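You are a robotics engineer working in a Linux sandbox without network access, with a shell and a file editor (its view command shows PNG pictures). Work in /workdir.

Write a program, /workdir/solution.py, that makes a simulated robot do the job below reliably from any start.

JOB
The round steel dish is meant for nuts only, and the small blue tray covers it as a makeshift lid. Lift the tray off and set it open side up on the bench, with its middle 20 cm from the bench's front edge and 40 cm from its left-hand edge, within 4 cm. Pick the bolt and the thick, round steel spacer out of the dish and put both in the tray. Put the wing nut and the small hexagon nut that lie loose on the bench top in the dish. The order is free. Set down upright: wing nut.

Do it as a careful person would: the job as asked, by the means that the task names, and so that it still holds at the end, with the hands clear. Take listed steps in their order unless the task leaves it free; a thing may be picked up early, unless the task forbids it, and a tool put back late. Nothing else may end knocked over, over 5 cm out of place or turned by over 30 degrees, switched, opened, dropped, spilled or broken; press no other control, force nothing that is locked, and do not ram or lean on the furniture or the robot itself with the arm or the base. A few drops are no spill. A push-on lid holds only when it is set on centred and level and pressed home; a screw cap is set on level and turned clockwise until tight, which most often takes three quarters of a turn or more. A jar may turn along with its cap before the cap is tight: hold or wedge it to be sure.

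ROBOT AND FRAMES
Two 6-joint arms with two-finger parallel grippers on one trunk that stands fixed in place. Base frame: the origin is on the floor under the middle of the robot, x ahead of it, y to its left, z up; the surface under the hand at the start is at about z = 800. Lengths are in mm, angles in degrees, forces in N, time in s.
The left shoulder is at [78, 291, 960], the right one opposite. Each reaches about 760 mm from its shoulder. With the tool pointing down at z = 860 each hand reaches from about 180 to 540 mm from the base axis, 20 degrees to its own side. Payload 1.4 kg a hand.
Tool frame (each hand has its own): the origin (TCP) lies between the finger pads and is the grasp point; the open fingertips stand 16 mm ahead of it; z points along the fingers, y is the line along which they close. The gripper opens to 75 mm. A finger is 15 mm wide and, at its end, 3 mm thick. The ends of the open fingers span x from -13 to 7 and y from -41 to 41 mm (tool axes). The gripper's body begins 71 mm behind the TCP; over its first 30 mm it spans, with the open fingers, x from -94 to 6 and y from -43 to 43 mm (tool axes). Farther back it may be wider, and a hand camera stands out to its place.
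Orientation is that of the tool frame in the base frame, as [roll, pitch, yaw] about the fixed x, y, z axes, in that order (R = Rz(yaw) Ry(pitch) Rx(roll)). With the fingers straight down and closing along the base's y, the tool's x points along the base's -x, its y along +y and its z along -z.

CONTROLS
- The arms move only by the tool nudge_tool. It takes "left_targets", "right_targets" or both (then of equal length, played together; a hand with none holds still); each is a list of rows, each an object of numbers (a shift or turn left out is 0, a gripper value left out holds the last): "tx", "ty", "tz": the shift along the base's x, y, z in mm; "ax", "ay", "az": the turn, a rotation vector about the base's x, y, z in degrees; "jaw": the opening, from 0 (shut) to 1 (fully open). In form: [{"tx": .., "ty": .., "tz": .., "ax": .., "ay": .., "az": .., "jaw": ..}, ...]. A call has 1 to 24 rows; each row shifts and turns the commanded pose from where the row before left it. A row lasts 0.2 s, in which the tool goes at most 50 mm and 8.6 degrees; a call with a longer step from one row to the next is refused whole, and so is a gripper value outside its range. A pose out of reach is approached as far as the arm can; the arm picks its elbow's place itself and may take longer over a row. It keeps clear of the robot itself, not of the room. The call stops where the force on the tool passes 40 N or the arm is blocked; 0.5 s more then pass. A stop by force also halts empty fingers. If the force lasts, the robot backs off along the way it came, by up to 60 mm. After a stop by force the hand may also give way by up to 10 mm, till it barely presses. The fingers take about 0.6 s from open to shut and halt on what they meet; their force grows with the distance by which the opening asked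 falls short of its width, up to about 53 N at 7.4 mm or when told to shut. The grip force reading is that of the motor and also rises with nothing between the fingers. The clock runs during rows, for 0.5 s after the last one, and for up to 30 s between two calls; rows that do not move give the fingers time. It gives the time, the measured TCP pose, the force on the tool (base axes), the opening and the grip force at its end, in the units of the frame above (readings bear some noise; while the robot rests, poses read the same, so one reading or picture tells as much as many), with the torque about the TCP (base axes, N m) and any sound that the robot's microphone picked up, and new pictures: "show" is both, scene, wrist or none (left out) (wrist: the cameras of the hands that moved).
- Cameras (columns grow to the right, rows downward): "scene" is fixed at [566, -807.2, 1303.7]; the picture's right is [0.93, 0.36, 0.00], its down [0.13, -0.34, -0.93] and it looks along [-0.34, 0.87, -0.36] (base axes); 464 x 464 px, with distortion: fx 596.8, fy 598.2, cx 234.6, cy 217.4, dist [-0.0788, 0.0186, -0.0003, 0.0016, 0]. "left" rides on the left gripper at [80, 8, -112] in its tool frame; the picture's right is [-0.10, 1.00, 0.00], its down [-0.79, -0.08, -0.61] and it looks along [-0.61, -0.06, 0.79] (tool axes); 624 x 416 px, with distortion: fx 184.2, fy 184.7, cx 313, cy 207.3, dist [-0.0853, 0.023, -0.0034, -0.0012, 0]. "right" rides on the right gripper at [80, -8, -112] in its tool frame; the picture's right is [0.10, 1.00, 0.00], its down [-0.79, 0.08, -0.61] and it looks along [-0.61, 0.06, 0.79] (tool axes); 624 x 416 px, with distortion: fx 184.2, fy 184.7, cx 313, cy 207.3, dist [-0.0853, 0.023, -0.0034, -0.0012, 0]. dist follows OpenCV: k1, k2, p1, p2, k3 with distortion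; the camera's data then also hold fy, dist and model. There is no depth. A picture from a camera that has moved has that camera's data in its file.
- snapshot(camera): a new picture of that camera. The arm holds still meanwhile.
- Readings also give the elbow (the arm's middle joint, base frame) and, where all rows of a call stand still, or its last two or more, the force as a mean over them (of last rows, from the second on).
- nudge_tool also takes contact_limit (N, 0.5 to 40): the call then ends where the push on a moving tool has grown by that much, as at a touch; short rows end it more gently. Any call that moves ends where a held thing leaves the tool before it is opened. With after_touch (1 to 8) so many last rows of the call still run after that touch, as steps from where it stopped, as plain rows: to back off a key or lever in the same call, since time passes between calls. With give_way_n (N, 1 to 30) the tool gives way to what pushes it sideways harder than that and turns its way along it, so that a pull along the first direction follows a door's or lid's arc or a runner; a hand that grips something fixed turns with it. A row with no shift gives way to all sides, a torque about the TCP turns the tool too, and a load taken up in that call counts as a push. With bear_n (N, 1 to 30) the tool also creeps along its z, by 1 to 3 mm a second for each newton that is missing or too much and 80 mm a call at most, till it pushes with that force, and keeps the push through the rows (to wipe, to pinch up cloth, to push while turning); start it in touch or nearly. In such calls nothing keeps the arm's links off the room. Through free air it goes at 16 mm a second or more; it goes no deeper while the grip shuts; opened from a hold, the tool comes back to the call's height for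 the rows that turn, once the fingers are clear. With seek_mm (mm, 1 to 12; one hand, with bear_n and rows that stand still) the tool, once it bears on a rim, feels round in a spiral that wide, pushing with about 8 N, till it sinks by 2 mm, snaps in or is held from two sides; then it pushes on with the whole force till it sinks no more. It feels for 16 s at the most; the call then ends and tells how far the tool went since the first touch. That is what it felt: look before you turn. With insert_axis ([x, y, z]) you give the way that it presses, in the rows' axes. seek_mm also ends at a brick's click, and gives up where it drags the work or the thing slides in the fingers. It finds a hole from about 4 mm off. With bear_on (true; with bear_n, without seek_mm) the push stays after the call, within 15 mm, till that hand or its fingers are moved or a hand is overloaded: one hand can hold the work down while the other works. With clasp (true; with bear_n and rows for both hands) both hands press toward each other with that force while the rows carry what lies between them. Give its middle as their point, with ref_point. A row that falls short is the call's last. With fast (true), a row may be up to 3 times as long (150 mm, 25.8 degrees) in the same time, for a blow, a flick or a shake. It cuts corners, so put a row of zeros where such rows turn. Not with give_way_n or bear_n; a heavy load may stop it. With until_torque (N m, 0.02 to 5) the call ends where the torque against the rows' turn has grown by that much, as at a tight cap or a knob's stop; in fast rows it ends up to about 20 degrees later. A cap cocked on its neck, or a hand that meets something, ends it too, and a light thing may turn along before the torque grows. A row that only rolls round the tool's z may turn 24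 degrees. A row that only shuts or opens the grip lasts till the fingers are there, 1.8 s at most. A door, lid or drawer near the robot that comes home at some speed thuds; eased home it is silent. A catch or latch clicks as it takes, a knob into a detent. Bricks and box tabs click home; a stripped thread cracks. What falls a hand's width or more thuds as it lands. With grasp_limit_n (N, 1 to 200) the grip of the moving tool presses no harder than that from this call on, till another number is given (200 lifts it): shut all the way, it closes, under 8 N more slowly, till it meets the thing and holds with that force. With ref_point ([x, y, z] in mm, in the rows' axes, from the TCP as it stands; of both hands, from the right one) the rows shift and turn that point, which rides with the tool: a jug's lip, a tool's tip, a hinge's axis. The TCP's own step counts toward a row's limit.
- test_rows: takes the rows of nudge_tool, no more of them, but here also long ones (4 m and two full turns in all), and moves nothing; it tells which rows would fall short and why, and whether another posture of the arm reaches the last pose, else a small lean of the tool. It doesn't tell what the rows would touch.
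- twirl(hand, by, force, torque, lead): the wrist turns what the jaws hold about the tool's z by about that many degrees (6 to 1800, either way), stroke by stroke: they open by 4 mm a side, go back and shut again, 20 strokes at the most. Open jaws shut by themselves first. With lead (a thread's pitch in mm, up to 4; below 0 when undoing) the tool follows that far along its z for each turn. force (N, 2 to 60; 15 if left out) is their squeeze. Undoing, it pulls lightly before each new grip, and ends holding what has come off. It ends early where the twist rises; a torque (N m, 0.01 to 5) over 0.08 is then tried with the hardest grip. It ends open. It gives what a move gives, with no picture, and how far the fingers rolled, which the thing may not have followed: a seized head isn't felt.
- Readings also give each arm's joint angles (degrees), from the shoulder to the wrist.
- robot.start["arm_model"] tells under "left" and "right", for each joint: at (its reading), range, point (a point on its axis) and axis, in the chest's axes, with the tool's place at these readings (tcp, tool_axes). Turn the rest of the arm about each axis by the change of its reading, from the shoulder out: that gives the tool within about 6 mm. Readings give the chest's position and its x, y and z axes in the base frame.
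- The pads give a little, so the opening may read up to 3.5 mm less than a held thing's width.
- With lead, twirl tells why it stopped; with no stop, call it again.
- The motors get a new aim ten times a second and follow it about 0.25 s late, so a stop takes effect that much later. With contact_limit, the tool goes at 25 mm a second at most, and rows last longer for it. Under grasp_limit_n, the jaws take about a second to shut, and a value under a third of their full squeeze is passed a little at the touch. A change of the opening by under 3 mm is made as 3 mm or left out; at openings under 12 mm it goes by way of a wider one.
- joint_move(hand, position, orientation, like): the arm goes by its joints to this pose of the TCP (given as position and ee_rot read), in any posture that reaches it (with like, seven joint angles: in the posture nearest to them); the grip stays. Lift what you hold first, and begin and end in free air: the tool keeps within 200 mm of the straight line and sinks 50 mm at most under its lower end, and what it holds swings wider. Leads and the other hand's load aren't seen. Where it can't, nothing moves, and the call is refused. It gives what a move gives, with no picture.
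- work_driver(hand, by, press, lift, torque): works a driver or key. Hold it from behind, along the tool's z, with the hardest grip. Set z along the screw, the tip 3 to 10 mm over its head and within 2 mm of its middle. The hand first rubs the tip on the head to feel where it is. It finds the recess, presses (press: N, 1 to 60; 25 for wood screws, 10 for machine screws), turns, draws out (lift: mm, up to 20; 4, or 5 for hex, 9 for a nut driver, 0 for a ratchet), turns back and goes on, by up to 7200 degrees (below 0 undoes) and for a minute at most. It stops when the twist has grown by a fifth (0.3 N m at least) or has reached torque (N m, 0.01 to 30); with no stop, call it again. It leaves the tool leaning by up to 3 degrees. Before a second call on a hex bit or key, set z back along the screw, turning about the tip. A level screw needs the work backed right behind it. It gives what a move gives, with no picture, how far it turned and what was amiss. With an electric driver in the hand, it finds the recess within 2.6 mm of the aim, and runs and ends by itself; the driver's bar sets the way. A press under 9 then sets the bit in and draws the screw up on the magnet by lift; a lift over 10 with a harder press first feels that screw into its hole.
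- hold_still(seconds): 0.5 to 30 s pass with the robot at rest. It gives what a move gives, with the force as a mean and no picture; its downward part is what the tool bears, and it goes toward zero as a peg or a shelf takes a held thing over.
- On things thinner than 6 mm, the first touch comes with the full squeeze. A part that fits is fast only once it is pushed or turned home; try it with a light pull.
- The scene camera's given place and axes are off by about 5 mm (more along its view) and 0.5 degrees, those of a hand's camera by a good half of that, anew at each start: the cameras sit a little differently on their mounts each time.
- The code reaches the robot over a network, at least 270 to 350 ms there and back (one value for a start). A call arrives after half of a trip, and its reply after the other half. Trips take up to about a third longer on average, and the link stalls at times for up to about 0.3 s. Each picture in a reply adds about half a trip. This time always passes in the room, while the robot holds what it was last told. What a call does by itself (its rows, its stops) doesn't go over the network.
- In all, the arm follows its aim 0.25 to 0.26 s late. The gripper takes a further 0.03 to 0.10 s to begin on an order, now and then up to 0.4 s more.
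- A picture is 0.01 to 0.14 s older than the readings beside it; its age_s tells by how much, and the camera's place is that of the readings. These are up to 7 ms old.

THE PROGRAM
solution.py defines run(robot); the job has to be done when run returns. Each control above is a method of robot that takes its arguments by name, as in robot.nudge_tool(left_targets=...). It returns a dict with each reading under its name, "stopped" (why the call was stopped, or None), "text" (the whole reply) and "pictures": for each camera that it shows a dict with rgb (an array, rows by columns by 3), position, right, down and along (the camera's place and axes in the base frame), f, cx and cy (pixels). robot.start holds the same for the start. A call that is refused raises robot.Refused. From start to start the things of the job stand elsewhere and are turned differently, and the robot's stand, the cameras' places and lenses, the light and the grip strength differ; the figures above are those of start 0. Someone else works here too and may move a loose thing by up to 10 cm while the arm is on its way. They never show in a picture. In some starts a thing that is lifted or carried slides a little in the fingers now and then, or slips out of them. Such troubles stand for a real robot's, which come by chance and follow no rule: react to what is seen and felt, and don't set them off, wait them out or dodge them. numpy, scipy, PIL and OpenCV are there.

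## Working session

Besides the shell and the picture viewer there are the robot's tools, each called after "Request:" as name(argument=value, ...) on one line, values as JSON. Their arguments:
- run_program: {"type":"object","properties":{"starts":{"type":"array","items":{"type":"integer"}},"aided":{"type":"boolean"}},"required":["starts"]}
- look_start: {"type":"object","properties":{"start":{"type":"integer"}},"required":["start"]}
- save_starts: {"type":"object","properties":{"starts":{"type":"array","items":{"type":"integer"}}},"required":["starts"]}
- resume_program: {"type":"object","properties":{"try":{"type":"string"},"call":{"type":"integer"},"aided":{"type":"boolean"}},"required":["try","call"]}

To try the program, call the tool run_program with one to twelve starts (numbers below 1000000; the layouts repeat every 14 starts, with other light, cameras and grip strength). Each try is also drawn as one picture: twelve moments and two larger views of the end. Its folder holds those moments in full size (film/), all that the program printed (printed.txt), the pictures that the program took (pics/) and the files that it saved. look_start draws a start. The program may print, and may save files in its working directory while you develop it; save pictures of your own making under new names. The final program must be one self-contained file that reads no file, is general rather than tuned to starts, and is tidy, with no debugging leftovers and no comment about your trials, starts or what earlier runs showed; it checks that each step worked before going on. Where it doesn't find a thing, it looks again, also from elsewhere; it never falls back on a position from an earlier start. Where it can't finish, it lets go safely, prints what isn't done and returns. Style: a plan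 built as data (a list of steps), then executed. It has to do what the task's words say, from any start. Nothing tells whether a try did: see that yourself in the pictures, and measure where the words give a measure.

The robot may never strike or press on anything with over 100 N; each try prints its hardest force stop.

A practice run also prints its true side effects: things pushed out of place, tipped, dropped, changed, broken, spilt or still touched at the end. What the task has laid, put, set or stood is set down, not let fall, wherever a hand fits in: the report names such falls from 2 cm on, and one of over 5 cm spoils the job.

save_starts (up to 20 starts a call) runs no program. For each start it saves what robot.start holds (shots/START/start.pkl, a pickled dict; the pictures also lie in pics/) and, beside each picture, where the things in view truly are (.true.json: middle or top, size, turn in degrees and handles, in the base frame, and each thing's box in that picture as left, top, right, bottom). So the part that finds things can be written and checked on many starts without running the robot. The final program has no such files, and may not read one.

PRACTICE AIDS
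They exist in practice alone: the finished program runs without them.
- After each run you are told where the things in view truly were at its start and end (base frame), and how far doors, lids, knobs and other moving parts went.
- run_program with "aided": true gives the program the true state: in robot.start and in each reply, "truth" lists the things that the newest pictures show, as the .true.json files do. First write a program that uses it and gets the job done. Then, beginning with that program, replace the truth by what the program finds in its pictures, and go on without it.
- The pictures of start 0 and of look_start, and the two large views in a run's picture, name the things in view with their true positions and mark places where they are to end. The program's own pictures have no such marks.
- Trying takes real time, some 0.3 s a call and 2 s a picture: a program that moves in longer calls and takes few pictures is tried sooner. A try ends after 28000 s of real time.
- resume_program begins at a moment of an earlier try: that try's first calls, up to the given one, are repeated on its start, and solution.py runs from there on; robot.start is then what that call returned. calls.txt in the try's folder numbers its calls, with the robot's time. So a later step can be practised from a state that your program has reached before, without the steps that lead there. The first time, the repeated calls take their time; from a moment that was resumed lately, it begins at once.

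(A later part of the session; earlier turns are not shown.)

```bash
cd /workdir; cat src/g_plan.py src/h_job.py
```

```text
# ---------------------------------------------------------------- planning

CARRY_Z = 854.0  # what is carried clears the dish's rim at this height
CROSS_Z = 876.0  # the empty hand clears everything on the bench at this height
PAD = np.array([0.0, 0.0, 12.0])  # the part of the fingers that takes things
# Ways to open for a thing: wider than it by so much, off its middle by so much, and at what cost.
OPENINGS = ((20, 0, 0), (13, 0, 6), (7, 0, 25), (9, 4, 40))
RELEASE = 11.0  # to let a thing go, the fingers open by this much


def hand_points(*gaps):
    """Points on the fingers at these openings, the gripper's body and its camera, in the tool frame."""
    z = np.r_[TIP, 13, 9, 4, -2, -10, -19, -28, -40, -55]
    front, thickness = (np.interp(-z, -FINGER[:, 0], FINGER[:, k]) for k in (1, 2))
    fingers = [np.c_[FINGER_BACK + part * (front - FINGER_BACK), side * (gap / 2 + (1 - part) * thickness), z]
               for gap in gaps for side in (-1, 1) for part in (0, 0.5, 1)]
    body, camera = grid([-98, -45, 6], steps(60, 30), [-68, -101]), grid([58, 102], [-28, 28], [-92, -132])
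    return np.concatenate(fingers + [body, camera])


class Room:
    """Tells how far points are, sideways, from whatever stands as high as they are."""

    CORNER, CELL, SIZE = np.array([0, -640, BENCH_Z]), np.array([2, 2, 4]), np.array([440, 640, 24])

    def __init__(self, tops, calibration):
        floor = grid(*(self.CORNER[k] + self.CELL[k] * np.arange(self.SIZE[k]) for k in (0, 1)), [BENCH_Z])
        depth, inward = calibration.bench_coordinates(floor).T
        unsurveyed = (depth > 470) | ((depth > 380) & (inward < -50))
        heights = np.select([unsurveyed, floor[:, 0] < STAND[0]], [np.inf, STAND[1]]).reshape(self.SIZE[:2])
        np.maximum.at(heights, self.cells(tops)[:2], tops[:, 2] + 2)
        levels = self.CORNER[2] + self.CELL[2] * np.arange(self.SIZE[2])
        self.free = np.stack([np.float16(cv2.distanceTransform(np.uint8(heights < z), cv2.DIST_L2, 5)) for z in levels], -1)

    def cells(self, points):
        return tuple(np.moveaxis(((points - self.CORNER) / self.CELL).round().astype(int).clip(0, self.SIZE - 1), -1, 0))

    def strain(self, chain, rot, tcp, points, rise, wanted=9.0):
        """What these poses cost, for crowding the points of the hand and for nearing the joints' ends."""
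        margin = np.minimum(chain.inverse(rot, tcp)[1], chain.inverse(rot, tcp + rise[..., None] * UP)[1])
        cost, ok = np.full(len(tcp), np.inf), margin > 0
        clearance = self.CELL[0] * self.free[self.cells(tcp[ok, None] + points @ rot[ok].swapaxes(1, 2))].min(1) - 1
        cost[ok] = np.where(clearance < 1, np.inf, 1.5 * (6 - margin[ok]).clip(0) + 80 * (1 - clearance / wanted).clip(0) ** 2)
        return cost


@dataclass
class Grasp:
    """A pose of a hand at a thing."""

    arm: Arm
    thing: Thing
    grip: Grip
    gap: float
    rot: np.ndarray
    tcp: np.ndarray
    cost: float

    def q(self, rise=0.0):
        return self.arm.chain.inverse(self.rot, self.tcp + rise * UP)[0]

    def is_below(self, rot, tcp):
        """Whether a hand in this pose hovers over the grasp."""
        return np.linalg.norm((tcp - self.tcp)[:2]) < 12 and np.linalg.norm(turn_vector(rot @ self.rot.T)) < 17

    def load(self):
        """Points on the thing, in the tool frame."""
        points = self.thing.world(self.thing.kind.shape.points)
        return (points[::1 + len(points) // 80] - self.tcp) @ self.rot

    def righted(self):
        """The same hold, turned in each way that sets a tipped thing up, with what that costs."""
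        thing, kind = self.thing, self.thing.kind
        for angle in kind.rightings:
            back = turn([0, -angle, 0])
            rot = spin(thing.yaw) @ back @ spin(-thing.yaw) @ self.rot
            tcp = thing.world(back @ thing.local(self.tcp) - foot(kind.shape.points @ back.T))
            fall = max(0.0, thing.place[2] - lowest(rot, tcp, hand_points(self.grip.width + RELEASE)))
            if rot[2, 2] < -0.7 and fall < 10:
                yield replace(self, thing=Thing(kind.better, thing.place, thing.yaw + kind.twist), rot=rot,
                              tcp=tcp + fall * UP, cost=2 * (abs(kind.tilt) - abs(angle)) + 3 * fall)


@dataclass
class Goal:
    """Spots on which a thing may be set down, and what each costs."""

    spots: np.ndarray
    costs: np.ndarray
    clearance: float  # wanted around the thing and the hand
    is_righting: bool = False


def grasps(arms, thing, room):
    """All ways to take a thing and lift it, the best first."""
    found = []
    for arm, grip, (spare, shift, penalty) in itertools.product(arms, thing.kind.grips, OPENINGS):
        heading, lean, roll = grid(grip.headings, thing.kind.leans, thing.kind.rolls).T
        rot, gap, at = attitude(thing.yaw + heading, lean, roll), grip.width + spare, thing.world(grip.at)
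        points = hand_points(gap, gap - spare / 2, grip.width)
        tcp = at - rot @ (PAD + [shift, 0, 0])
        tcp[:, 2] += at[2] - lowest(rot, tcp, points)
        rise = np.full(len(tcp), max(CARRY_Z - thing.place[2], 22))
        cost = room.strain(arm.chain, rot, tcp, points, rise) + grip.cost + penalty + 0.7 * np.abs(lean) + 2 * np.abs(roll)
        cost += 0.04 * np.abs(arm.chain.inverse(rot, tcp)[0] - arm.q).sum(1)
        found += [Grasp(arm, thing, grip, gap, rot[k], tcp[k], cost[k]) for k in np.flatnonzero(np.isfinite(cost))]
    return sorted(found, key=lambda grasp: grasp.cost)


def drop_at(hold, goal, room, near):
    """The hold, turned and shifted so as to set its thing down on the goal's best spot."""
    index, angle = grid(np.arange(len(goal.spots)), steps(170, 10)).T
    spots, thing, chain = goal.spots[index.astype(int)], hold.thing, hold.arm.chain
    rot, tcp = spin(angle) @ hold.rot, spots + spin(angle) @ (hold.tcp - thing.place)
    gap = hold.grip.width + RELEASE
    cost = room.strain(chain, rot, tcp, np.r_[hand_points(gap), hold.load()], CARRY_Z - spots[:, 2], goal.clearance)
    cost += hold.cost + goal.costs[index.astype(int)] + 0.06 * np.abs(angle)
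    if thing.kind.is_tipped:  # lying across the arm's reach, it can be taken with either lean
        cost += np.abs(wrap(thing.yaw + angle + 90 - bearing(spots - chain.points[0]), 180)) / 2
    if near is not None:
        cost += np.linalg.norm(tcp - near.tcp, axis=1).clip(0, 30) / 3 + np.linalg.norm(rot - near.rot, axis=(1, 2)) * 10
    k = cost.argmin()
    return Grasp(hold.arm, Thing(thing.kind, spots[k], thing.yaw + angle[k]), hold.grip, gap, rot[k], tcp[k], cost[k])


def best_drop(grasp, goals, room, near=None, limit=np.inf):
    """The cheapest way under the limit to set the grasped thing down at one of the goals, or None."""
    best = None
    for goal in goals:
        for hold in grasp.righted() if goal.is_righting else [replace(grasp, cost=0.0)]:
            if hold.cost + goal.costs.min() < limit and (drop := drop_at(hold, goal, room, near)).cost < limit:
                best, limit = drop, drop.cost
    return best


def best_grasp(arms, thing, goals, room):
    """The grasp that costs least together with its drop, or None."""
    best, least, tried = None, np.inf, set()
    for grasp in grasps(arms, thing, room):
        if grasp.cost > least - 3:
            break
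        key = (grasp.arm.hand, grasp.grip, thing.kind.period and tuple(grasp.rot[:2, 1].round(2)), tuple(grasp.rot[2].round(2)))
        if key not in tried:
            tried.add(key)
            if drop := best_drop(grasp, goals, room, limit=least - grasp.cost):
                best, least = grasp, grasp.cost + drop.cost
    return best


def vantage(arm, point, room, swing=0.0):
    """Joint readings from which the hand's camera sees the point well, and their cost."""
    heading = bearing(point - arm.chain.points[0]) + swing
    aside, lean, off_axis, distance = grid(steps(45, 15), LEANS, np.arange(5, 46, 5), np.arange(170, 380, 20)).T
    rot = attitude(heading + aside, lean)
    sight = attitude(heading + aside, lean + off_axis)[..., 2]
    tcp = point - distance[:, None] * sight - rot @ CAMERA
    points = hand_points(FULL_GAP)
    cost = room.strain(arm.chain, rot, tcp, points, np.zeros(len(tcp)))
    cost += distance / 4 + (lean + off_axis) / 2 + (off_axis - 15).clip(0) + np.abs(aside) / 2
    cost[lowest(rot, tcp, points) < CROSS_Z] = np.inf
    k = cost.argmin()
    return arm.chain.inverse(rot[k], tcp[k])[0], cost[k]


# ---------------------------------------------------------------- the job


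@dataclass(frozen=True)
class Step:
    """Take a thing and set it down in a container, or on the bench at a mark."""

    thing: str
    out_of: str = None
    into: str = None
    mark: tuple = None  # from the bench's front edge and from its left-hand edge
    upright: bool = False
    needs: "Step" = None

    def __str__(self):
        return f"the {self.thing} into the {self.into}" if self.into else f"the {self.thing} onto the bench"


UNCOVER = Step("tray", mark=(200, 400), upright=True)
PLAN = [
    UNCOVER,
    Step("bolt", out_of="dish", into="tray", needs=UNCOVER),
    Step("spacer", out_of="dish", into="tray", needs=UNCOVER),
    Step("hexagon nut", into="dish", needs=UNCOVER),
    Step("wing nut", into="dish", upright=True, needs=UNCOVER),
]

# Stances: reach, degrees inward, height, the camera's turn outward and the lean.
PARK = (270, -25, 990, 0, 0)
SURVEYS = [
    [(280, 20, 990, 20, 0), (260, 30, 970, 30, 0), (380, 25, 930, -70, 0),
     (380, 25, 930, 60, 0), (490, 20, 930, 0, 25), (260, 25, 930, 25, 0)],
    [(260, 0, 990, 40, 0), (340, 10, 960, -40, 0), (420, 0, 950, 50, 10), (300, 15, 950, 0, 0)],
]
HOVER = 28.0  # the last look at a thing is taken from this far above the grasp
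WITHIN_REACH = np.array([340.0, 0.0, BENCH_Z])  # of both hands
PRESS = 5.0  # the soft arm is sent this far beyond a surface, to be sure of reaching it
CERTAIN, SURE, LIKELY = 0.88, 0.72, 0.55  # the scores that end a search, that find a thing anew and that confirm it
ATTEMPTS = 6


class Job:
    def __init__(self, robot):
        self.arms = [Arm(robot, hand) for hand in HANDS]
        self.arm = None  # the one over the bench
        self.held = None  # the grasp by which it holds a thing
        self.calibration = Calibration([arm.chain for arm in self.arms])
        self.things, self.clutter = {}, np.zeros((0, 3))
        self.disturbed = set()  # the names of things that were handled or lost

    # ------------------------------------------------------------ moving and looking

    def room(self, without=None):
        solids = [thing.solid() for name, thing in self.things.items() if name != without]
        return Room(np.concatenate([self.clutter] + solids), self.calibration)

    def park(self):
        if self.arm:
            self.arm.travel(self.arm.stance(*PARK), hand_points(FULL_GAP), CROSS_Z + 20, gap=FULL_GAP)
        self.arm = None

    def bring(self, arm, q, gap):
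        """Bring an empty hand to these joint readings, with the other one out of the way."""
        if arm is not self.arm:
            self.park()
        self.arm = arm
        arm.travel(q, hand_points(FULL_GAP), CROSS_Z, gap=gap)

    def landmarks(self):
        """The tray serves as a measure once it has been seen to stand level."""
        return [thing for thing in self.things.values() if thing.kind is TRAY and thing.score > 0]

    def look(self):
        view = self.arm.look()
        self.calibration.add(view)
        self.calibration.refine([view], self.landmarks(), 6, (5, 4))
        self.calibration.refine([view], self.landmarks(), 3, (3, 2))
        return view

    def inspect(self, point, swings=(-30, 30)):
        """Pictures of a place from several sides."""
        room, views = self.room(), []
        for swing in swings:
            options = [(*vantage(arm, point, room, swing), arm) for arm in self.arms]
            q, cost, arm = min(options, key=lambda option: option[1] - 25 * (option[2] is self.arm))
            if np.isfinite(cost):
                self.bring(arm, q, FULL_GAP)
                views.append(self.look())
        return views

    def spot_anywhere(self, name, least=SURE):
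        self.things.pop(name, None)
        return self.spot(name, self.calibration.views, self.calibration.bench_point(235, 300), 450, least)

    def calibrate(self):
        """Learn the arms' errors from all pictures so far, and tell whether that worked."""
        return self.calibration.begin() and self.spot_anywhere("tray", 0.3) and self.calibration.finish(self.things["tray"])

    def survey(self):
        """Look over the bench with both hands, and find what lies on it."""
        calibration = self.calibration
        for arm in self.arms:
            arm.go([arm.stance(*PARK)], gap=FULL_GAP)
        for stances in SURVEYS:
            for self.arm in self.arms:
                for stance in stances:
                    self.arm.go([self.arm.stance(*stance)], pace=25)
                    self.arm.rest()
                    calibration.add(self.arm.look())
                self.arm.go([self.arm.stance(*stances[0]), self.arm.stance(*PARK)])
            self.arm = None
            if self.calibrate():
                break
        else:
            raise Trouble("the bench's corner and the tray are not both in sight")
        if self.things["tray"].place[2] > BENCH_Z + 20:
            self.things["dish"] = Thing(DISH, self.things["tray"].place * [1, 1, 0] + BENCH_Z * UP, 0.0)
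        for name in ("dish", "wing nut", "hexagon nut"):
            if name not in self.things:
                self.spot_anywhere(name)
        floor = calibration.bench_point(*np.meshgrid(np.arange(6.0, 480, 3), np.arange(6.0, 700, 3)))
        self.clutter = find_clutter(calibration.views, floor, self.containers())

    # ------------------------------------------------------------ finding things

    def containers(self, without=None):
        return [self.things[name] for name in CONTAINERS if name in self.things and name != without]

    def is_open_bench(self, points, without=None):
        depth, inward = self.calibration.bench_coordinates(points).T
        free = (depth > 0) & (depth < 470) & (inward > 0) & (inward < 750)
        for container in self.containers(without):
            free &= ~container.covers(points) | (container.place[2] > BENCH_Z + 20) | (without == "tray")
        if len(self.clutter):
            free &= KDTree(self.clutter[:, :2]).query(points[:, :2])[0] > 4
        return free

    def kinds(self, name):
        """The ways in which a thing may lie. A container that was seen or set down level stays so."""
        stands = name in CONTAINERS and name in self.things and not self.things[name].kind.is_tipped
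        return KINDS[name] if name in self.disturbed and not stands else KINDS[name][:1]

    def supports(self, name, kind, views):
        """Whatever the thing may stand on."""
        containers, on_bench = self.containers(name), functools.partial(self.is_open_bench, without=name)
        for level in kind.levels:
            yield Support(BENCH_Z + level, on_bench, views, hidden_by=() if level else containers)
        for container in containers:
            if name in PARTS and not container.kind.is_tipped:
                above = [other for other in containers if other.place[2] > container.place[2]]
                yield Support(container.floor_z, container.covers, views, container.rim(), above)

    def spot(self, name, views, near, radius, least=SURE, level=None):
        """Search the pictures for a thing about a place, and tell whether it was found."""
        found = [(thing, support) for kind in self.kinds(name) for support in self.supports(name, kind, views)
                 if level is None or abs(support.z - level) < 1
                 for thing in support.search(kind, near, radius) if thing.score > least]
        others = [other for other in PARTS if other != name and name in PARTS]
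        known = [self.things[other] for other in others if other in self.things]
        kinds = [self.things[other].kind if other in self.things else PARTS[other][0] for other in others]
        tipped_as = self.things[name].kind if name in self.things and self.things[name].kind.is_tipped else None
        for thing, support in sorted(found, key=lambda pair: -pair[0].score - 0.15 * (pair[0].kind is tipped_as)):
            if not support.has_rival(thing, known, kinds):
                if not any(mark.kind is thing.kind and np.linalg.norm(mark.place - thing.place) < 3
                           for mark in self.landmarks()):
                    self.things[name] = thing
                return True
        return False

    def confirm(self, name, views):
        """Whether the pictures show the thing about where it is thought to be."""
        thing = self.things.get(name)
        return thing is not None and bool(views) and self.spot(name, views, thing.place, 18, LIKELY, thing.place[2])

    def seek(self, name, *likely):
        """Look for a thing at likely places, in the dish and the tray, and then all over the bench."""
        places = [*likely] + [container.place for container in self.containers(name)]
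        places += list(self.calibration.bench_point(*grid((100, 270), (100, 300, 500)).T))
        self.things.pop(name, None)
        self.disturbed.add(name)
        found = []
        for count, place in enumerate(places):
            views = self.inspect(place, (-30, 30) if count != 1 else (-50, 0, 50))
            for container in CONTAINERS.keys() - {name}:
                self.confirm(container, views)
            if views and self.spot(name, views, place, 170):
                found.append(self.things[name])
                if found[-1].score > CERTAIN:
                    break
                del self.things[name]
        if not found:
            raise Trouble(f"the {name} is not in sight")
        self.things[name] = max(found, key=lambda thing: thing.score)

    def locate(self, name, views, near):
        """Find a thing in these pictures of a place, or else go and seek it. Tells whether it had stayed put."""
        if self.confirm(name, views):
            return True
        if not (views and self.spot(name, views, near, 130)):
            self.seek(name, near)
        return False

    def look_into(self, container, names):
        if container not in self.things:
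            self.seek(container)
        views = self.inspect(self.things[container].place)
        for name in (container, *names):
            self.locate(name, views, self.things[container].place)

    # ------------------------------------------------------------ picking and placing

    def target(self, step):
        return self.things[step.into].place if step.into else self.calibration.bench_point(*step.mark)

    def goals(self, step, thing):
        """Where the thing may be set down: where it belongs or, for a better grip, elsewhere on the bench."""
        if step.into:
            container = self.things[step.into]
            offsets = container.kind.spots
            leaves_room = 0.3 * np.abs(np.linalg.norm(offsets, axis=1) - 24)
            final = Goal(container.world(offsets) * [1, 1, 0] + container.floor_z * UP, leaves_room, 9)
        else:
            offsets = disc(18, 6)
            final = Goal(self.target(step) + offsets, 0.8 * np.linalg.norm(offsets, axis=1), 20)
        spots = self.calibration.bench_point(*grid(np.arange(50, 260, 40), np.arange(60, 600, 40)).T)
        spots = spots[np.linalg.norm(spots - thing.place, axis=1) > 30]
        detour = Goal(spots, np.linalg.norm(spots - WITHIN_REACH, axis=1) / 10, 90)
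        if not thing.kind.is_tipped:
            options = [(final, False, 0), (detour, False, 400)]
        elif step.upright:
            options = [(detour, True, 0), (final, True, 200), (detour, False, 400)]
        else:
            options = [(final, True, 0), (final, False, 80), (detour, False, 400)]
        return [replace(goal, is_righting=is_righting, costs=goal.costs + extra) for goal, is_righting, extra in options]

    def is_done(self, step):
        thing = self.things.get(step.thing)
        if thing is None or (step.upright and thing.kind.is_tipped):
            return False
        if step.into:
            return step.into in self.things and self.things[step.into].holds(thing)
        return np.linalg.norm(thing.place - self.target(step)) < 30

    def check_hold(self):
        if not self.arm.is_holding():
            raise Trouble("it is not in the fingers")

    def pick(self, step):
        """Hover over the thing till a look from there, or from all round, confirms it. Then take it."""
        name, hovering, is_certain = step.thing, False, False
        for _ in range(6):
            thing = self.things[name]
            grasp = best_grasp(self.arms, thing, self.goals(step, thing), self.room(without=name))
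            if grasp is None:
                raise Trouble("there is no clear way")
            if hovering and grasp.arm is self.arm and grasp.is_below(*self.arm.pose()):
                break
            self.bring(grasp.arm, grasp.q(HOVER), grasp.gap)
            if is_certain:
                break
            hovering = self.locate(name, [self.look()], thing.place)
            seen = self.things[name]
            is_certain = not hovering and seen.score > CERTAIN and np.linalg.norm(seen.place - thing.place) < 6
        else:
            raise Trouble("it does not stay where it is seen")
        arm = self.arm
        self.disturbed.add(name)
        arm.go([grasp.q(HOVER - 5)], pace=8, gap=grasp.gap)
        arm.settle(grasp.q(HOVER - 5))
        arm.go([grasp.q(3)], pace=5, free=False)
        arm.go([grasp.q(-PRESS if name in PARTS else 0)], pace=3, free=False)
        arm.grip(0)
        if not (arm.is_holding() and thing.kind.fits(arm.gap)):
            raise Trouble("the fingers did not get it")
        self.held = grasp
        del self.things[name]
        arm.go([grasp.q(20)], pace=5)
        self.check_hold()

    def carry(self, drop):
        points = np.r_[hand_points(self.held.gap), self.held.load()]
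        self.arm.travel(drop.q(max(20, CARRY_Z - drop.thing.place[2])), points, CARRY_Z, pace=20)
        self.check_hold()

    def set_down(self, drop):
        arm = self.arm
        arm.go([drop.q(20)], pace=10)
        arm.settle(drop.q(20), within=2)
        arm.go([drop.q(-3)], pace=4, free=False)
        self.check_hold()
        arm.grip(arm.gap + RELEASE + 2)
        self.held = None
        arm.go([drop.q(HOVER + 10)], pace=8)

    def place(self, step):
        """Carry the held thing over its spot, look once more, set it down and see that it is there."""
        drop = None
        for _ in range(3):
            new = best_drop(self.held, self.goals(step, self.held.thing), self.room(), drop)
            if new is None:
                raise Trouble("there is no room for it")
            settled, drop = drop is not None and np.linalg.norm(new.tcp - drop.tcp) < 12, new
            if settled:
                break
            self.carry(drop)
            if step.into:
                views = [self.look()]
                if not self.confirm(step.into, views):
                    self.spot(step.into, views, self.target(step), 130)
        self.set_down(drop)
        self.things[step.thing] = drop.thing
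        self.locate(step.thing, [self.look()], drop.thing.place)

    def let_go(self):
        """Put a held thing back where it was taken, open the fingers a little and lift them clear."""
        if self.held and self.arm.is_holding():
            with contextlib.suppress(Trouble):
                if not self.held.is_below(*self.arm.pose()):
                    self.carry(self.held)
                self.set_down(self.held)
        self.held = None
        if self.arm:
            self.arm.grip(min(FULL_GAP, self.arm.gap + 12))
            self.arm.go([self.arm.raised(self.arm.q, hand_points(self.arm.gap), CARRY_Z + 10)], pace=8)

    def carry_out(self, step, plan):
        if step.out_of and step.thing not in self.things:
            self.look_into(step.out_of, [other.thing for other in plan
                                         if other.out_of == step.out_of and other.thing not in self.things])
        has_fallen = False  # a thing that falls into its place has not been set down there
        for _ in range(ATTEMPTS):
            for name in filter(None, (step.into, step.thing)):
                if name not in self.things:
                    self.seek(name)
            if self.is_done(step) and not has_fallen:
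                return
            taken_from, has_fallen = self.things[step.thing].place, False
            try:
                self.pick(step)
                self.place(step)
            except Trouble as trouble:
                print(f"Moving {step}: {trouble}")
                has_fallen = step.thing not in self.things
                below = self.arm.pose()[1] * [1, 1, 0] + BENCH_Z * UP if self.arm else taken_from
                self.let_go()
                self.seek(step.thing, below, taken_from)

    def work(self, plan):
        """Do the steps, then look at everything again; repeat for what does not hold."""
        self.survey()
        for _ in range(3):
            for step in plan:
                if step.needs is None or self.is_done(step.needs):
                    try:
                        self.carry_out(step, plan)
                    except Trouble as trouble:
                        print(f"Moving {step}: {trouble}")
                        self.let_go()
            for container in ("tray", "dish"):
                self.look_into(container, [step.thing for step in plan if step.into == container and self.is_done(step)])
            if all(map(self.is_done, plan)):
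                break


def run(robot):
    job = Job(robot)
    for action in (functools.partial(job.work, PLAN), job.let_go, job.park):
        try:
            action()
        except Trouble as trouble:
            print(f"Stopped: {trouble}")
    undone = [str(step) for step in PLAN if not job.is_done(step)]
    print("Not done: " + "; ".join(undone) if undone else "All done.")
```

```bash
cd /workdir; cat src/a_geometry.py src/f_motion.py
```

```text
"""Uncover the nut dish, move the bolt and the spacer into the tray and the loose nuts into the dish.

Both hands first look over the bench. Their pictures give the bench's corner, the things' places
and the errors of the arms' readings. Then the steps of PLAN are carried out. Each thing is looked
at again just before it is taken, felt in the fingers on its way, and looked at once it is set down.
A thing that was moved, missed or lost is sought and taken anew, and set up again if it has tipped.

Lengths are in mm and angles in degrees, in the base frame unless another is named.
"""

import contextlib
import functools
import itertools
from dataclasses import dataclass, replace

import cv2
import numpy as np
from scipy import ndimage
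from scipy.optimize import least_squares
from scipy.spatial import ConvexHull, KDTree
from scipy.spatial.transform import Rotation

HANDS = ("left", "right")
SIDE = {"left": 1.0, "right": -1.0}
BENCH_Z = 800.0
UP = np.array([0.0, 0.0, 1.0])
FULL_GAP = 75.0
TIP = 16.0  # the fingertips stand this far ahead of the TCP
STAND = (168.0, 872.0)  # how far ahead and how high the robot's own stand reaches
CAMERA = np.array([80.0, 0.0, -112.0])  # about where a hand's camera sits in the tool frame


class Trouble(Exception):
    """A step did not work out."""


# ---------------------------------------------------------------- geometry


def unit(v):
    return v / np.linalg.norm(v, axis=-1, keepdims=True)


def turn(vector):
    """Rotation matrices of rotation vectors given in degrees."""
    return Rotation.from_rotvec(vector, degrees=True).as_matrix()


def turn_vector(matrix):
    return Rotation.from_matrix(matrix).as_rotvec(degrees=True)


def spin(yaw):
    return turn(np.multiply.outer(yaw, UP))


def apply(matrices, vectors):
    return np.einsum("...ij,...j->...i", matrices, vectors)


def attitude(yaw, lean=0.0, roll=0.0):
    """Fingers down and camera facing yaw; lean swings the fingertips ahead, roll to the left."""
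    angles = np.stack(np.broadcast_arrays(yaw, np.negative(lean), roll), -1)
    return Rotation.from_euler("ZYX", angles, degrees=True).as_matrix() @ np.diag([-1.0, 1.0, -1.0])


def bearing(vector):
    return np.degrees(np.arctan2(vector[..., 1], vector[..., 0]))


def wrap(angle, period=360.0):
    return (angle + period / 2) % period - period / 2


def grid(*axes):
    """All combinations of the values, one to a row."""
    return np.stack(np.meshgrid(*axes, indexing="ij"), -1).reshape(-1, len(axes)).astype(float)


def steps(half_width, step):
    return np.arange(-int(half_width / step), int(half_width / step) + 1) * step


# ---------------------------------------------------------------- kinematics


class Chain:
    """One arm's kinematics, as the motors read them and as they truly are."""

    # The errors of the readings, with their expected values and spreads.
    OFFSETS, SHIFT, MOUNT, SAG = slice(0, 6), slice(6, 9), slice(9, 12), slice(12, 15)
    EXPECTED = np.array([0, -0.3, 0, 0, 0, 0, 0, 0, 2, 0, 0, 0, 0.3, 0.2, 1.3])
    SPREAD = np.array([0.5, 0.4, 0.4, 3.5, 2.5, 3, 5, 5, 5, 0.3, 0.3, 0.3, 0.15, 0.2, 0.7])
    MARGIN = np.array([[5, 5, 36, 5, 25, 8], [5, 5, 12, 3, 25, 8]])  # kept from the joints' ends

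    def __init__(self, start, hand):
        model, chest = start["arm_model"][hand], np.array(start["chest position"])
        self.hand = hand
        moving = [i for i, axis in enumerate(model["axis"]) if any(axis)]
        self.at, self.axes, self.points, ranges = (
            np.array(model[key])[moving] for key in ("at", "axis", "point", "range"))
        self.axes, self.points = unit(self.axes), self.points + chest
        self.low, self.high = ranges[:, 0] + self.MARGIN[0], ranges[:, 1] - self.MARGIN[1]
        self.tcp = model["tcp"] + chest
        self.tool = turn(turn_vector(np.transpose(model["tool_axes"])))
        self.errors = self.EXPECTED
        self.mount_shift = np.zeros(3)

    def about(self, joint, degrees):
        """Rotation matrices about a joint's axis."""
        cross, angle = np.cross(np.eye(3), self.axes[joint]), np.radians(degrees)[..., None, None]
        return np.eye(3) + np.sin(angle) * cross + (1 - np.cos(angle)) * (cross @ cross)

    def angle(self, joint, a, b):
        """The turn about a joint's axis that takes direction a to b."""
        axis = self.axes[joint]
        return np.degrees(np.arctan2(np.cross(a, b) @ axis, (a * b).sum(-1) - (a @ axis) * (b @ axis)))

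    def forward(self, q):
        """The tool's axes and place, and each joint's axis and place, by the motors."""
        axes, points = [], []
        rot, shift = np.broadcast_to(np.eye(3), q.shape[:-1] + (3, 3)), 0.0
        for k in range(6):
            axes.append(rot @ self.axes[k])
            points.append(rot @ self.points[k] + shift)
            rot = rot @ self.about(k, q[..., k] - self.at[k])
            shift = points[-1] - rot @ self.points[k]
        return rot @ self.tool, rot @ self.tcp + shift, np.stack(axes, -2), np.stack(points, -2)

    def backward(self, rot, tcp):
        """The joint angles of tool poses, elbow up. Joints 1 to 3 are parallel; 4 and 5 cross."""
        base, shoulder, elbow, wrist, hand = *self.points[:4], self.points[5]
        crossing = hand + self.axes[5] * ((self.points[4] - hand) @ self.axes[5])
        moved = rot @ self.tool.T
        target = tcp + moved @ (crossing - self.tcp) - base
        swing = self.angle(0, crossing - base, target)
        undo = self.about(0, -swing)
        moved, target = undo @ moved, base + apply(undo, target)
        pitch = self.angle(1, np.cross(self.axes[1], self.axes[5]), np.cross(self.axes[1], moved @ self.axes[5]))
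        moved = self.about(1, -pitch) @ moved
        tilt = self.angle(4, self.axes[5], moved @ self.axes[5])
        roll = self.angle(5, self.axes[4], self.about(4, -tilt) @ moved @ self.axes[4])
        span = target - self.about(1, pitch) @ (crossing - wrist) - shoulder
        upper, fore = elbow - shoulder, wrist - elbow
        cosine = ((span ** 2).sum(-1) - upper @ upper - fore @ fore) / (2 * np.linalg.norm(upper) * np.linalg.norm(fore))
        bend = np.degrees(np.arccos(cosine.clip(-1, 1))) - self.angle(1, upper, fore)
        lift = self.angle(1, upper + self.about(1, bend) @ fore, span)
        return wrap(self.at + np.stack([swing, lift, bend, pitch - lift - bend, tilt, roll], -1))

    def bias(self, q, errors):
        """How far the joints are off their readings, by offsets and sag."""
        _, tcp, axes, points = self.forward(q)
        weight_at = 0.8 * points[..., 5, :] + 0.2 * tcp
        levers = np.cross(axes, weight_at[..., None, :] - points)[..., 2] / 300
        return errors[self.OFFSETS] - np.r_[0, errors[self.SAG], 0, 0] * levers

    def shift(self, errors):
        """The shift that leaves the TCP's reading nearly right with the arm straight ahead."""
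        ahead = self.at * [0, 1, 1, 1, 1, 0]
        plain, bent = self.forward(np.array([ahead, ahead + errors[self.OFFSETS]]))[1]
        return errors[self.SHIFT] + plain - bent

    def true(self, q, errors=None):
        """The tool's true axes and place at these joint readings."""
        errors = self.errors if errors is None else errors
        rot, tcp = self.forward(q + self.bias(q, errors))[:2]
        return rot, tcp + self.shift(errors)

    def inverse(self, rot, tcp):
        """Joint readings for true tool poses, and by how many degrees they stay inside the margins."""
        q = self.backward(rot, tcp - self.shift(self.errors))
        q = q - self.bias(q - self.errors[self.OFFSETS], self.errors)
        both = np.array([q, self.backward(rot, tcp)])
        return q, np.minimum(both - self.low, self.high - both).min((0, -1))

    def joints(self, reply):
        """The joint angles that go with a reply's pose reading."""
        rot = Rotation.from_euler("xyz", reply[self.hand + "_ee_rot"], degrees=True).as_matrix()
        return self.backward(rot, np.array(reply[self.hand + "_position"]))


# ---------------------------------------------------------------- motion


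def lowest(rot, tcp, points):
    """The height of the lowest of these points of the tool frame."""
    return tcp[..., 2] + (rot[..., 2, :] @ points.T).min(-1)


class Arm:
    """Moves one hand to true poses, leading its soft joints by as much as they trail."""

    LAG = np.array([0.2, 0.6, 0.35, 0.25, 0.3, 0.3])  # each joint's trail through friction
    ROW_KEYS = ("tx", "ty", "tz", "ax", "ay", "az")

    def __init__(self, robot, hand):
        self.robot, self.hand, self.chain = robot, hand, Chain(robot.start, hand)
        self.read(robot.start)
        self.aim = self.q

    def read(self, reply):
        self.reply, self.q, self.gap = reply, self.chain.joints(reply), reply[self.hand + "_finger_gap"]

    def pose(self):
        return self.chain.true(self.q)

    def stance(self, reach, inward, z, yaw, lean):
        """Joint angles for a pose given about the arm's base, mirrored for the two arms."""
        side = SIDE[self.hand]
        tcp = self.chain.points[0] * [1, 1, 0] + reach * spin(-side * inward)[:, 0] + z * UP
        return self.chain.backward(attitude(side * (yaw - inward), lean), tcp)

    def call(self, rows, **options):
        try:
            self.read(self.robot.nudge_tool(**{self.hand + "_targets": rows}, **options))
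        except self.robot.Refused as refusal:
            self.aim = self.q
            raise Trouble(str(refusal)) from refusal
        if self.reply["stopped"]:
            self.aim = self.q
            raise Trouble(self.reply["stopped"])

    def rows(self, aim, pace):
        """Rows from the command to the aim. They are short where a stretched arm would fall behind."""
        for count in itertools.count(1):
            line = np.linspace(self.aim, aim, count + 1)
            rot, tcp = self.chain.forward(line)[:2]
            shifts, turns = np.diff(tcp, axis=0), turn_vector(rot[1:] @ rot[:-1].swapaxes(1, 2))
            drifts = np.diff(self.chain.backward(*self.chain.true(line)) - line, axis=0)
            if count > 40 or all(np.linalg.norm(changes, axis=1).max() <= most for changes, most
                                 in ((shifts, pace), (turns, min(8, 1 + pace / 4)), (drifts, 1))):
                return [dict(zip(self.ROW_KEYS, row)) for row in np.c_[shifts, turns].tolist()]

    def drive(self, aims, pace, gap=None):
        """Take the command through these joint angles."""
        rows = []
        for aim in aims:
            rows += self.rows(aim, pace)
            self.aim = aim
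        if gap is not None:
            rows[0]["jaw"] = gap / FULL_GAP
        for first in range(0, len(rows), 24):
            self.call(rows[first:first + 24])

    def go(self, path, pace=30, gap=None, free=True):
        """Pass through these joint readings. In free air, what the arm misses shows where its command is."""
        leads = np.clip(np.diff([self.q] + list(path), axis=0) / 0.15, -1, 1) * self.LAG
        self.drive(np.array(path) + leads, pace, gap)
        if free:
            excess = self.aim - self.q - leads[-1]
            self.aim = self.aim - excess * (0.8 if np.abs(excess).max() > 2.5 else 0.25)

    def settle(self, q, within=1.2):
        """Correct what is left of the way to these joint readings."""
        for _ in range(3):
            if np.linalg.norm(self.chain.forward(q)[1] - self.chain.forward(self.q)[1]) < within:
                break
            miss, trail = q - self.q, self.aim - self.q
            way = np.clip(miss / 0.15, -1, 1)
            self.drive([q + way * np.where(trail * way > 0.7 * self.LAG, np.abs(trail), 0.8 * self.LAG)], 3)

    def raised(self, q, points, height):
        """Joint readings with the points at this height or above, leaning outward if need be."""
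        rot, tcp = self.chain.true(q)
        tip, axis = tcp + TIP * rot[:, 2], unit(np.cross(tcp - self.chain.points[0], UP))
        rot = turn(np.outer(np.arange(0.0, 40, 3), axis)) @ rot
        tcp = tip - TIP * rot[..., 2]
        tcp[:, 2] += (height - lowest(rot, tcp, points)).clip(0)
        options, margins = self.chain.inverse(rot, tcp)
        return options[margins.clip(None, -1).argmax()]

    def travel(self, q, points, height, **options):
        """Rise till the points are at this height, cross over and come down to these joint readings."""
        ends = self.raised(self.q, points, height), self.raised(q, points, height)
        rot, tcp = self.chain.true(np.linspace(*ends, 2 + int(np.abs(ends[1] - ends[0]).max() / 15)))
        tcp[:, 2] += (height - lowest(rot, tcp, points)).clip(0)
        self.go([*self.chain.inverse(rot, tcp)[0], q], **options)

    def rest(self):
        self.call([{"tx": 0.0}] * 2)

    def grip(self, gap):
        self.call([{"jaw": gap / FULL_GAP}])

    def is_holding(self):
        """Whether the shut fingers have something between them."""
        return self.gap > 0.6

    def look(self):
        pictures = self.robot.snapshot(camera=self.hand)["pictures"]
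        return View({**self.reply, "pictures": pictures}, self.chain)
```

```bash
cd /workdir; cat src/c_things.py src/d_search.py
```

```text
# ---------------------------------------------------------------- the things

LEANS = (0, 5, 10, 15, 20, 25, 30, 35)


def ring(radius, z, sides=20):
    return spin(np.arange(sides) * 360 / sides + 180 / sides)[..., 0] * radius + z * UP


def oblong(length, width, corner, z):
    """A rectangle with rounded corners."""
    arc = ring(corner, z, 16)
    return arc + np.sign(arc) * [length / 2 - corner, width / 2 - corner, 0]


def along(corners, spacing):
    """Evenly spread points on a closed polygon, and its direction at each."""
    ways = np.roll(corners, -1, 0) - corners
    ends = np.cumsum(np.linalg.norm(ways, axis=1))
    lengths = np.arange(spacing / 2, ends[-1], spacing)
    sides = np.searchsorted(ends, lengths)
    tangents = unit(ways)[sides]
    return corners[sides] + ways[sides] - tangents * (ends[sides] - lengths)[:, None], tangents


def disc(radius, step):
    points = grid(steps(radius, step), steps(radius, step), [0])
    return points[np.linalg.norm(points, axis=1) <= radius]


def foot(points):
    """The middle of the points as seen from above, at the height of the lowest."""
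    return np.r_[(points.min(0) + points.max(0))[:2] / 2, points[:, 2].min()]


@dataclass(eq=False)
class Shape:
    """Short pieces of a thing's edges, with the normals of the two faces beside each."""

    points: np.ndarray
    pieces: np.ndarray
    faces: np.ndarray
    other_faces: np.ndarray

    @classmethod
    def of(cls, lumps, openings=(), spacing=1.3):
        """The edges of convex lumps and of level openings in their tops and undersides."""
        hulls, rows = [ConvexHull(lump) for lump in lumps], []
        for hull in hulls:
            normals = hull.equations[:, :3]
            for face, k in itertools.product(range(len(normals)), range(3)):
                other = hull.neighbors[face, k]
                if face < other and normals[face] @ normals[other] < 0.9999:
                    a, b = hull.points[np.delete(hull.simplices[face], k)]
                    count = max(1, round(np.linalg.norm(b - a) / spacing))
                    points = a + np.outer(np.arange(0.5, count) / count, b - a)
                    for lump in hulls:
                        points = points[(points @ lump.equations[:, :3].T + lump.equations[:, 3]).max(1) > -0.01]
                    rows += [(point, (b - a) / count, normals[face], normals[other]) for point in points]
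        for opening in openings:
            rows += [(point, spacing * tangent, UP if point[2] else -UP, np.zeros(3))
                     for point, tangent in zip(*along(opening, spacing))]
        return cls(*np.moveaxis(rows, 1, 0))

    def turned(self, rot):
        """The shape turned and set on its foot."""
        points = self.points @ rot.T
        return Shape(points - foot(points), self.pieces @ rot.T, self.faces @ rot.T, self.other_faces @ rot.T)

    def height(self):
        return self.points[:, 2].max()

    def shown(self, eye):
        """Which points lie on the outline, and which on any edge that shows, seen from these places."""
        sight = eye[..., None, :] - self.points
        one, other = (sight * self.faces).sum(-1) > 0, (sight * self.other_faces).sum(-1) > 0
        is_sharp = (self.faces * self.other_faces).sum(1) < 0.8
        return (one != other) & self.other_faces.any(1), (one != other) | (one & is_sharp)


@dataclass(frozen=True)
class Grip:
    """A way to take a thing, in the thing's own frame."""

    at: tuple  # between the fingertips' lowest corners
    width: float
    headings: tuple  # of the hand
    cost: float = 0.0


@dataclass(eq=False)
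class Kind:
    """What a thing is like, in one way of lying."""

    shape: Shape
    period: float  # a turn that leaves it looking the same
    par: float  # the score of a good fit
    grips: list = ()
    leans: tuple = LEANS  # of the hand that takes it
    rolls: tuple = (0, -7, 7, -14, 14)
    levels: tuple = (0,)  # how high above the bench its foot may be, outside a container
    walls: np.ndarray = None  # of a container
    floor: np.ndarray = None  # the edge of its floor
    spots: np.ndarray = None  # where things may lie in it
    tint: tuple = None  # the mix of red, green and blue in which it stands out
    better: "Kind" = None  # of a tipped thing: how it lies once it is turned back
    twist: float = 0.0  # how it got from there: by this turn about its axis
    tilt: float = 0.0  # and then by this turn about y
    rightings: tuple = ()  # turns back about y that are enough to get it there

    @property
    def is_tipped(self):
        return self.better is not None

    @property
    def blur(self):
        return 0.5 if self.walls is None else 1.8

    def size(self):
        return np.ptp(self.shape.points, axis=0).max()

    def fits(self, gap):
        """Whether fingers that read this opening may be holding the thing."""
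        return any(grip.width - 5 < gap < grip.width + 4 for grip in self.grips)

    def tipped(self, twist, tilt, **changes):
        """The same thing tipped. Unless others are given, it keeps the grips that close along y."""
        rot = turn([0, tilt, 0]) @ spin(twist)

        def moved(points):
            return None if points is None else points @ rot.T - foot(self.shape.points @ rot.T)

        grips = [replace(grip, at=tuple(moved(grip.at)), headings=(0, 180)) for grip in self.grips if twist in grip.headings]
        kind = replace(self, shape=self.shape.turned(rot), period=360, grips=grips, leans=steps(40, 10),
                       walls=moved(self.walls), floor=moved(self.floor), better=self, twist=twist, tilt=tilt)
        return replace(kind, **changes)


@dataclass(eq=False)
class Thing:
    """A thing where it was seen: the middle of its foot and its turn."""

    kind: Kind
    place: np.ndarray
    yaw: float
    score: float = 0.0

    def world(self, points):
        return self.place + np.asarray(points) @ spin(self.yaw).T

    def local(self, points):
        return (points - self.place) @ spin(self.yaw)

    @property
    def floor_z(self):
        return self.place[2] + self.kind.floor[:, 2].min()

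    def covers(self, points, margin=0.0):
        """Which points lie within this container's floor, widened by the margin, as seen from above."""
        sides = ConvexHull(self.kind.floor[:, :2]).equations
        return (self.local(points)[..., :2] @ sides[:, :2].T + sides[:, 2]).max(-1) < margin

    def holds(self, thing):
        return abs(thing.place[2] - self.floor_z) < 1 and self.covers(thing.place)

    def overlaps(self, other):
        """Whether the middle of either part lies on the other one."""
        return any(np.linalg.norm((a.solid() - b.place)[:, :2], axis=1).min() < 6.5 for a, b in ((self, other), (other, self)))

    def rim(self):
        points = self.kind.shape.points
        return self.world(points[points[:, 2] > self.kind.shape.height - 0.5])

    def footprint(self):
        """Points that surely lie under the thing's low parts."""
        points = self.kind.shape.points
        return self.world(0.7 * points[points[:, 2] < 10])

    def solid(self):
        return self.world(self.kind.shape.points if self.kind.walls is None else self.kind.walls)


def wing(side):
    outline = np.array([[4, 2.3], [11, 7], [17.2, 13.4], [18.2, 16.6], [17.5, 18.8], [13.7, 18.3], [4, 9]])
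    return np.array([[side * x, y, z] for x, z in outline for y in (-1.3, 1.3)])


DISH = Kind(
    Shape.of([np.r_[ring(53, 0, 60), ring(75, 42, 60)]], [ring(62, 14, 60)], 5), period=0, par=0.55,
    walls=np.concatenate([ring(r, min(42, 14 + (r - 60) * 2.4), 240) for r in np.arange(60, 76, 1.5)]),
    floor=ring(62, 14), spots=disc(33, 8), tint=(-0.5, -0.5, 0))
TRAY = Kind(
    Shape.of([np.r_[oblong(125, 65, 5, 0), oblong(130, 70, 7, 16)]], [oblong(124, 64, 4, 16)], 4), period=180, par=0.55,
    grips=[Grip((x, y, 6), 3, (0, 180), abs(x) / 4) for x in steps(40, 20) for y in (-33.5, 33.5)]
    + [Grip((x, 0, 6), 3, (90, 270), 8) for x in (-63.5, 63.5)], rolls=(0,), levels=(0, 42),
    walls=np.concatenate([along(oblong(130 - d, 70 - d, 6, 16), 1.5)[0] for d in (0, 4, 8, 11)]),
    floor=oblong(120, 60, 4, 3.5), spots=grid(steps(42, 6), steps(6, 6), [0]), tint=(-1, 0, 1))
BOLT = Kind(
    Shape.of([np.r_[ring(4, -28), ring(4, 22)], np.r_[ring(9.7, 22, 6), ring(9.7, 28, 6)]], (), 2).turned(turn([0, 90, 0])),
    period=360, par=0.5,
    grips=[Grip((x, 0, 1.5), 10, (0, 180), abs(x - 3) / 2) for x in (3, -5, 10, -13, -22)] + [Grip((25, 0, 3), 18, (0, 180), 15)])
SPACER = Kind(
    Shape.of([np.r_[ring(11, 0), ring(11, 15)]], [ring(5.5, 0), ring(5.5, 15)]), period=0, par=0.7,
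    grips=[Grip((0, 0, 2), 22, tuple(range(0, 360, 15)))])
HEX_NUT = Kind(
    Shape.of([np.r_[ring(9.8, 0, 6), ring(9.8, 7.5, 6)]], [ring(4.2, 0), ring(4.2, 7.5)]).turned(spin(30)), period=60, par=0.62,
    grips=[Grip((0, 0, 0.5), 16, tuple(range(0, 360, 60)))])
WING_NUT = Kind(
    Shape.of([np.r_[ring(7.6, 0), ring(6.2, 9.5)], wing(1), wing(-1)], [ring(3.6, 0), ring(3.6, 9.5)]), period=180, par=0.63,
    grips=[Grip((0, 0, 0.5), 12, (0, 180)), Grip((0, 0, 0.5), 14, (-15, 15, 165, 195), 12), Grip((0, 0, 0.5), 37, (90, 270), 30)])
FLAT_WING_NUT = WING_NUT.tipped(90, 90, rightings=(80, 70), rolls=(0,), grips=[
    Grip((5.5, 0, 0), 37, (0, 180)), Grip((-2, 0, 0.5), 11, (90, 270), 60)])

# Each thing's ways of lying, the proper one first.
CONTAINERS = {
    "dish": [DISH],
    "tray": [TRAY] + [TRAY.tipped(twist, tilt, par=0.62, rightings=(tilt, tilt - 10), levels=(0, 14, 28))
                      for twist, tilt in ((0, 12), (0, 24), (90, 35))],
}
PARTS = {
    "bolt": [BOLT] + [BOLT.tipped(0, tilt, par=0.62, rightings=(tilt, 0), grips=BOLT.grips) for tilt in (-22, 22)],
    "spacer": [SPACER, SPACER.tipped(0, 90, period=180, par=0.6, rightings=(70, 55, -55, -70), grips=[
        Grip((0, 0, 3), 22, (0, 180)), Grip((0, 0, 3), 15, (90, 270))])],
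    "hexagon nut": [HEX_NUT, HEX_NUT.tipped(90, 90, period=180, rightings=(65, 50, -50, -65), grips=[
        Grip((0, 0, 1), 18, (0, 180)), Grip((0, 0, 1), 8, (90, 270))])],
    "wing nut": [WING_NUT, WING_NUT.tipped(0, 50, rightings=(50, 40, 30), grips=[Grip((-8, 0, 0.5), 12, (0, 180))]),
                 FLAT_WING_NUT, FLAT_WING_NUT.tipped(0, 22, rightings=(22,), grips=FLAT_WING_NUT.grips)],
}
KINDS = {**CONTAINERS, **PARTS}

# ---------------------------------------------------------------- finding things


@functools.lru_cache(12)
def clues(view, blur):
    """For each pixel: its edge as a vector at twice the edge's angle, how busy it is, and a 1."""
    image = cv2.GaussianBlur(23 * np.sqrt(view.rgb + np.float32(10)), (0, 0), blur)
    dx, dy = (cv2.Scharr(image, -1, *order) / 32 for order in ((1, 0), (0, 1)))
    tensor = np.dstack([dy * dy - dx * dx, -2 * dx * dy, dx * dx + dy * dy]).reshape(*image.shape[:2], 3, 3).mean(3)
    around = cv2.GaussianBlur(tensor, (0, 0), 0.8 + 1.2 * blur)
    scale = 0.3 * tensor[..., 2] + 0.7 * around[..., 2] + 2 * np.median(tensor[..., 2]) + 0.5
    crosswise = np.sqrt((around[..., 2] - np.hypot(around[..., 0], around[..., 1])).clip(0)) + 0.01
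    busy = np.log(crosswise / np.median(crosswise) / 2 + 0.5)
    busy -= 0.5 * cv2.GaussianBlur(busy, (0, 0), 12)
    return np.dstack([tensor[..., 0] / scale, tensor[..., 1] / scale, busy, np.ones_like(busy)]).astype(np.float16)


def agreement(kind, masks, centre, offsets, rots):
    """For each offset from the centre and each turn: how well the edges agree, and how busy they are."""
    shape, sums = kind.shape, 0.0
    for view, mask in masks.items():
        turns, shown = np.nonzero(shape.shown((view.place - centre) @ rots)[1])
        points = centre + apply(rots[turns], shape.points[shown])
        pixels = view.pixels(points)
        moves = view.pixels(points + np.eye(3)[:, None]) - pixels
        ways = np.einsum("kc,ckp->kp", apply(rots[turns], shape.pieces[shown]), moves) @ [1, 1j]
        lengths = np.abs(ways) + 1e-6
        weights = np.c_[(ways ** 2).real / lengths, (ways ** 2).imag / lengths, lengths, lengths].astype(np.float32)
        moves = np.tensordot(np.float32(offsets), np.float32(moves), 1)
        reach = np.abs(moves).max() + 2
        (left, top), (right, bottom) = np.int32(np.clip([pixels.min(0) - reach, pixels.max(0) + reach], 0,
                                                        np.flip(mask.shape) - 1) + [[0], [1]])
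        patch = np.float32(clues(view, kind.blur)[top:bottom, left:right]) * mask[top:bottom, left:right, None]
        values = sample(patch, moves + np.float32(pixels - [left, top]))
        values *= weights
        sums = sums + np.add.reduceat(values, np.searchsorted(turns, np.arange(len(rots))), axis=1)
    seen = sums[..., 3] + 2 * kind.size
    return (sums[..., 0] + sums[..., 1]) / seen, sums[..., 2] / seen


def best_fit(kind, masks, centre, count, step, yaws):
    """The best of the turns, within so many steps of the centre."""
    offsets = grid(steps(count, 1), steps(count, 1), [0]) * step
    edges, busy = np.concatenate([agreement(kind, masks, centre, offsets, spin(yaws[k:k + 20]))
                                  for k in range(0, len(yaws), 20)], axis=2)
    scores = edges + 0.3 * busy * (kind.walls is None)
    site, k = np.unravel_index(scores.argmax(), scores.shape)
    return Thing(kind, centre + offsets[site], yaws[k], scores[site, k])


class Support:
    """A level surface on which things may stand, and the parts of the pictures that show it."""

    def __init__(self, z, includes, views, window=None, hidden_by=()):
        self.z, self.includes = z, includes
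        self.masks = {view: view.free * (1 if window is None else view.covered(window)) for view in views}
        for view, container in itertools.product(views, hidden_by):
            self.masks[view] *= 1 - view.covered(container.world(container.kind.shape.points))

    def coarseness(self, kind, sites):
        """How poorly each picture shows each site; infinite for all but the best few pictures."""
        points = sites[:, None] + ring(kind.size / 3, kind.shape.height / 2, 8)
        table = np.array([np.where(sample(mask, view.pixels(points)).mean(1) > 0.45, view.coarseness(sites), np.inf)
                          for view, mask in self.masks.items()])
        ranked = np.sort(table, 0)[:4]
        return np.where(table <= np.minimum(ranked[-1], 2 * ranked[0]).clip(0, 900), table, np.inf)

    def best_masks(self, kind, site):
        return dict(itertools.compress(self.masks.items(), np.isfinite(self.coarseness(kind, site[None])[:, 0])))

    def promising(self, kind, sites, count):
        """The sites that have most of the thing's tint or, for small steel things, are busiest."""
        points = sites[:, None] + disc(kind.size / 3, kind.size / 12) + kind.shape.height / 2 * UP
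        shows, values = np.isfinite(self.coarseness(kind, sites)), np.zeros(len(sites))
        for (view, mask), used in zip(self.masks.items(), shows):
            if used.any():
                image = view.tinted(kind.tint) / view.white if kind.tint else np.float32(clues(view, kind.blur)[..., 2])
                values[used] += sample((image - np.median(image)) * mask, view.pixels(points[used])).mean(1)
        seen = shows.any(0)
        return sites[seen][np.argsort(-values[seen] / shows.sum(0)[seen])[:count]]

    def search(self, kind, near, radius, tiles=70):
        """Fits of the kind near a place. A fit scores by how much it beats those a little beside it."""
        step, tiles = (1.5, tiles) if kind.walls is None else (4.0, tiles // 6)
        turn_step = np.degrees(4 * step / kind.size)
        yaws = np.linspace(0, kind.period, max(1, round(kind.period / turn_step)), endpoint=False)
        sites = near * [1, 1, 0] + self.z * UP + disc(radius + 5 * step, 10 * step)
        rough = [best_fit(kind, self.best_masks(kind, site), site, 5, step, yaws)
                 for site in self.promising(kind, sites[self.includes(sites)], tiles)]
        found = []
        for thing in sorted(rough, key=lambda thing: -thing.score):
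            masks = self.best_masks(kind, thing.place)
            if masks and len(found) < 6 and all(np.linalg.norm(thing.place - other.place) > 4 * step for other in found):
                for part in (0.7, 0.2):
                    yaws = thing.yaw + steps(2 if kind.period else 0, 1) * part * turn_step
                    thing = best_fit(kind, masks, thing.place, 3, part * step, yaws)
                thing.score -= agreement(kind, masks, thing.place, ring(0.3 * kind.size, 0, 24), spin([thing.yaw]))[0].max()
                thing.score /= kind.par
                found.append(thing)
        return [thing for thing in found if np.linalg.norm((thing.place - near)[:2]) < radius
                and (kind.walls is not None or self.includes(thing.footprint()).all())]

    def has_rival(self, thing, known, kinds):
        """Whether a known part, or one of these kinds, fits better where the thing was found."""
        fits = (self.search(kind, thing.place, max(kind.size, thing.kind.size) / 2, 6) for kind in kinds)
        return any(rival.score > thing.score and rival.overlaps(thing) for rival in itertools.chain(known, *fits))


def find_clutter(views, floor, things):
    """Points on the large, dark or coloured things that stand on these level points of the bench."""
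    points = floor[..., None, :] + np.arange(5.0, 50, 6)[:, None] * UP
    seen, foreign = np.zeros((2,) + points.shape[:-1])
    for view in views:
        below = view.pixels(floor.reshape(-1, 3))
        colour = np.percentile(sample(view.rgb, below[view.sees(below)]), 70, axis=0)
        pixels = view.pixels(points)
        shown = view.sees(pixels)
        seen += shown
        foreign += shown * sample(((view.rgb / colour).min(2) < 0.45).astype(np.float32), pixels)
    filled = np.logical_and.accumulate((seen >= 2) & (foreign > 0.7 * seen), axis=-1)
    for thing in things:
        filled[thing.covers(floor, 30)] = False
    return points[filled & ndimage.binary_opening(filled[..., 0], np.ones((8, 8)))[..., None]]
```

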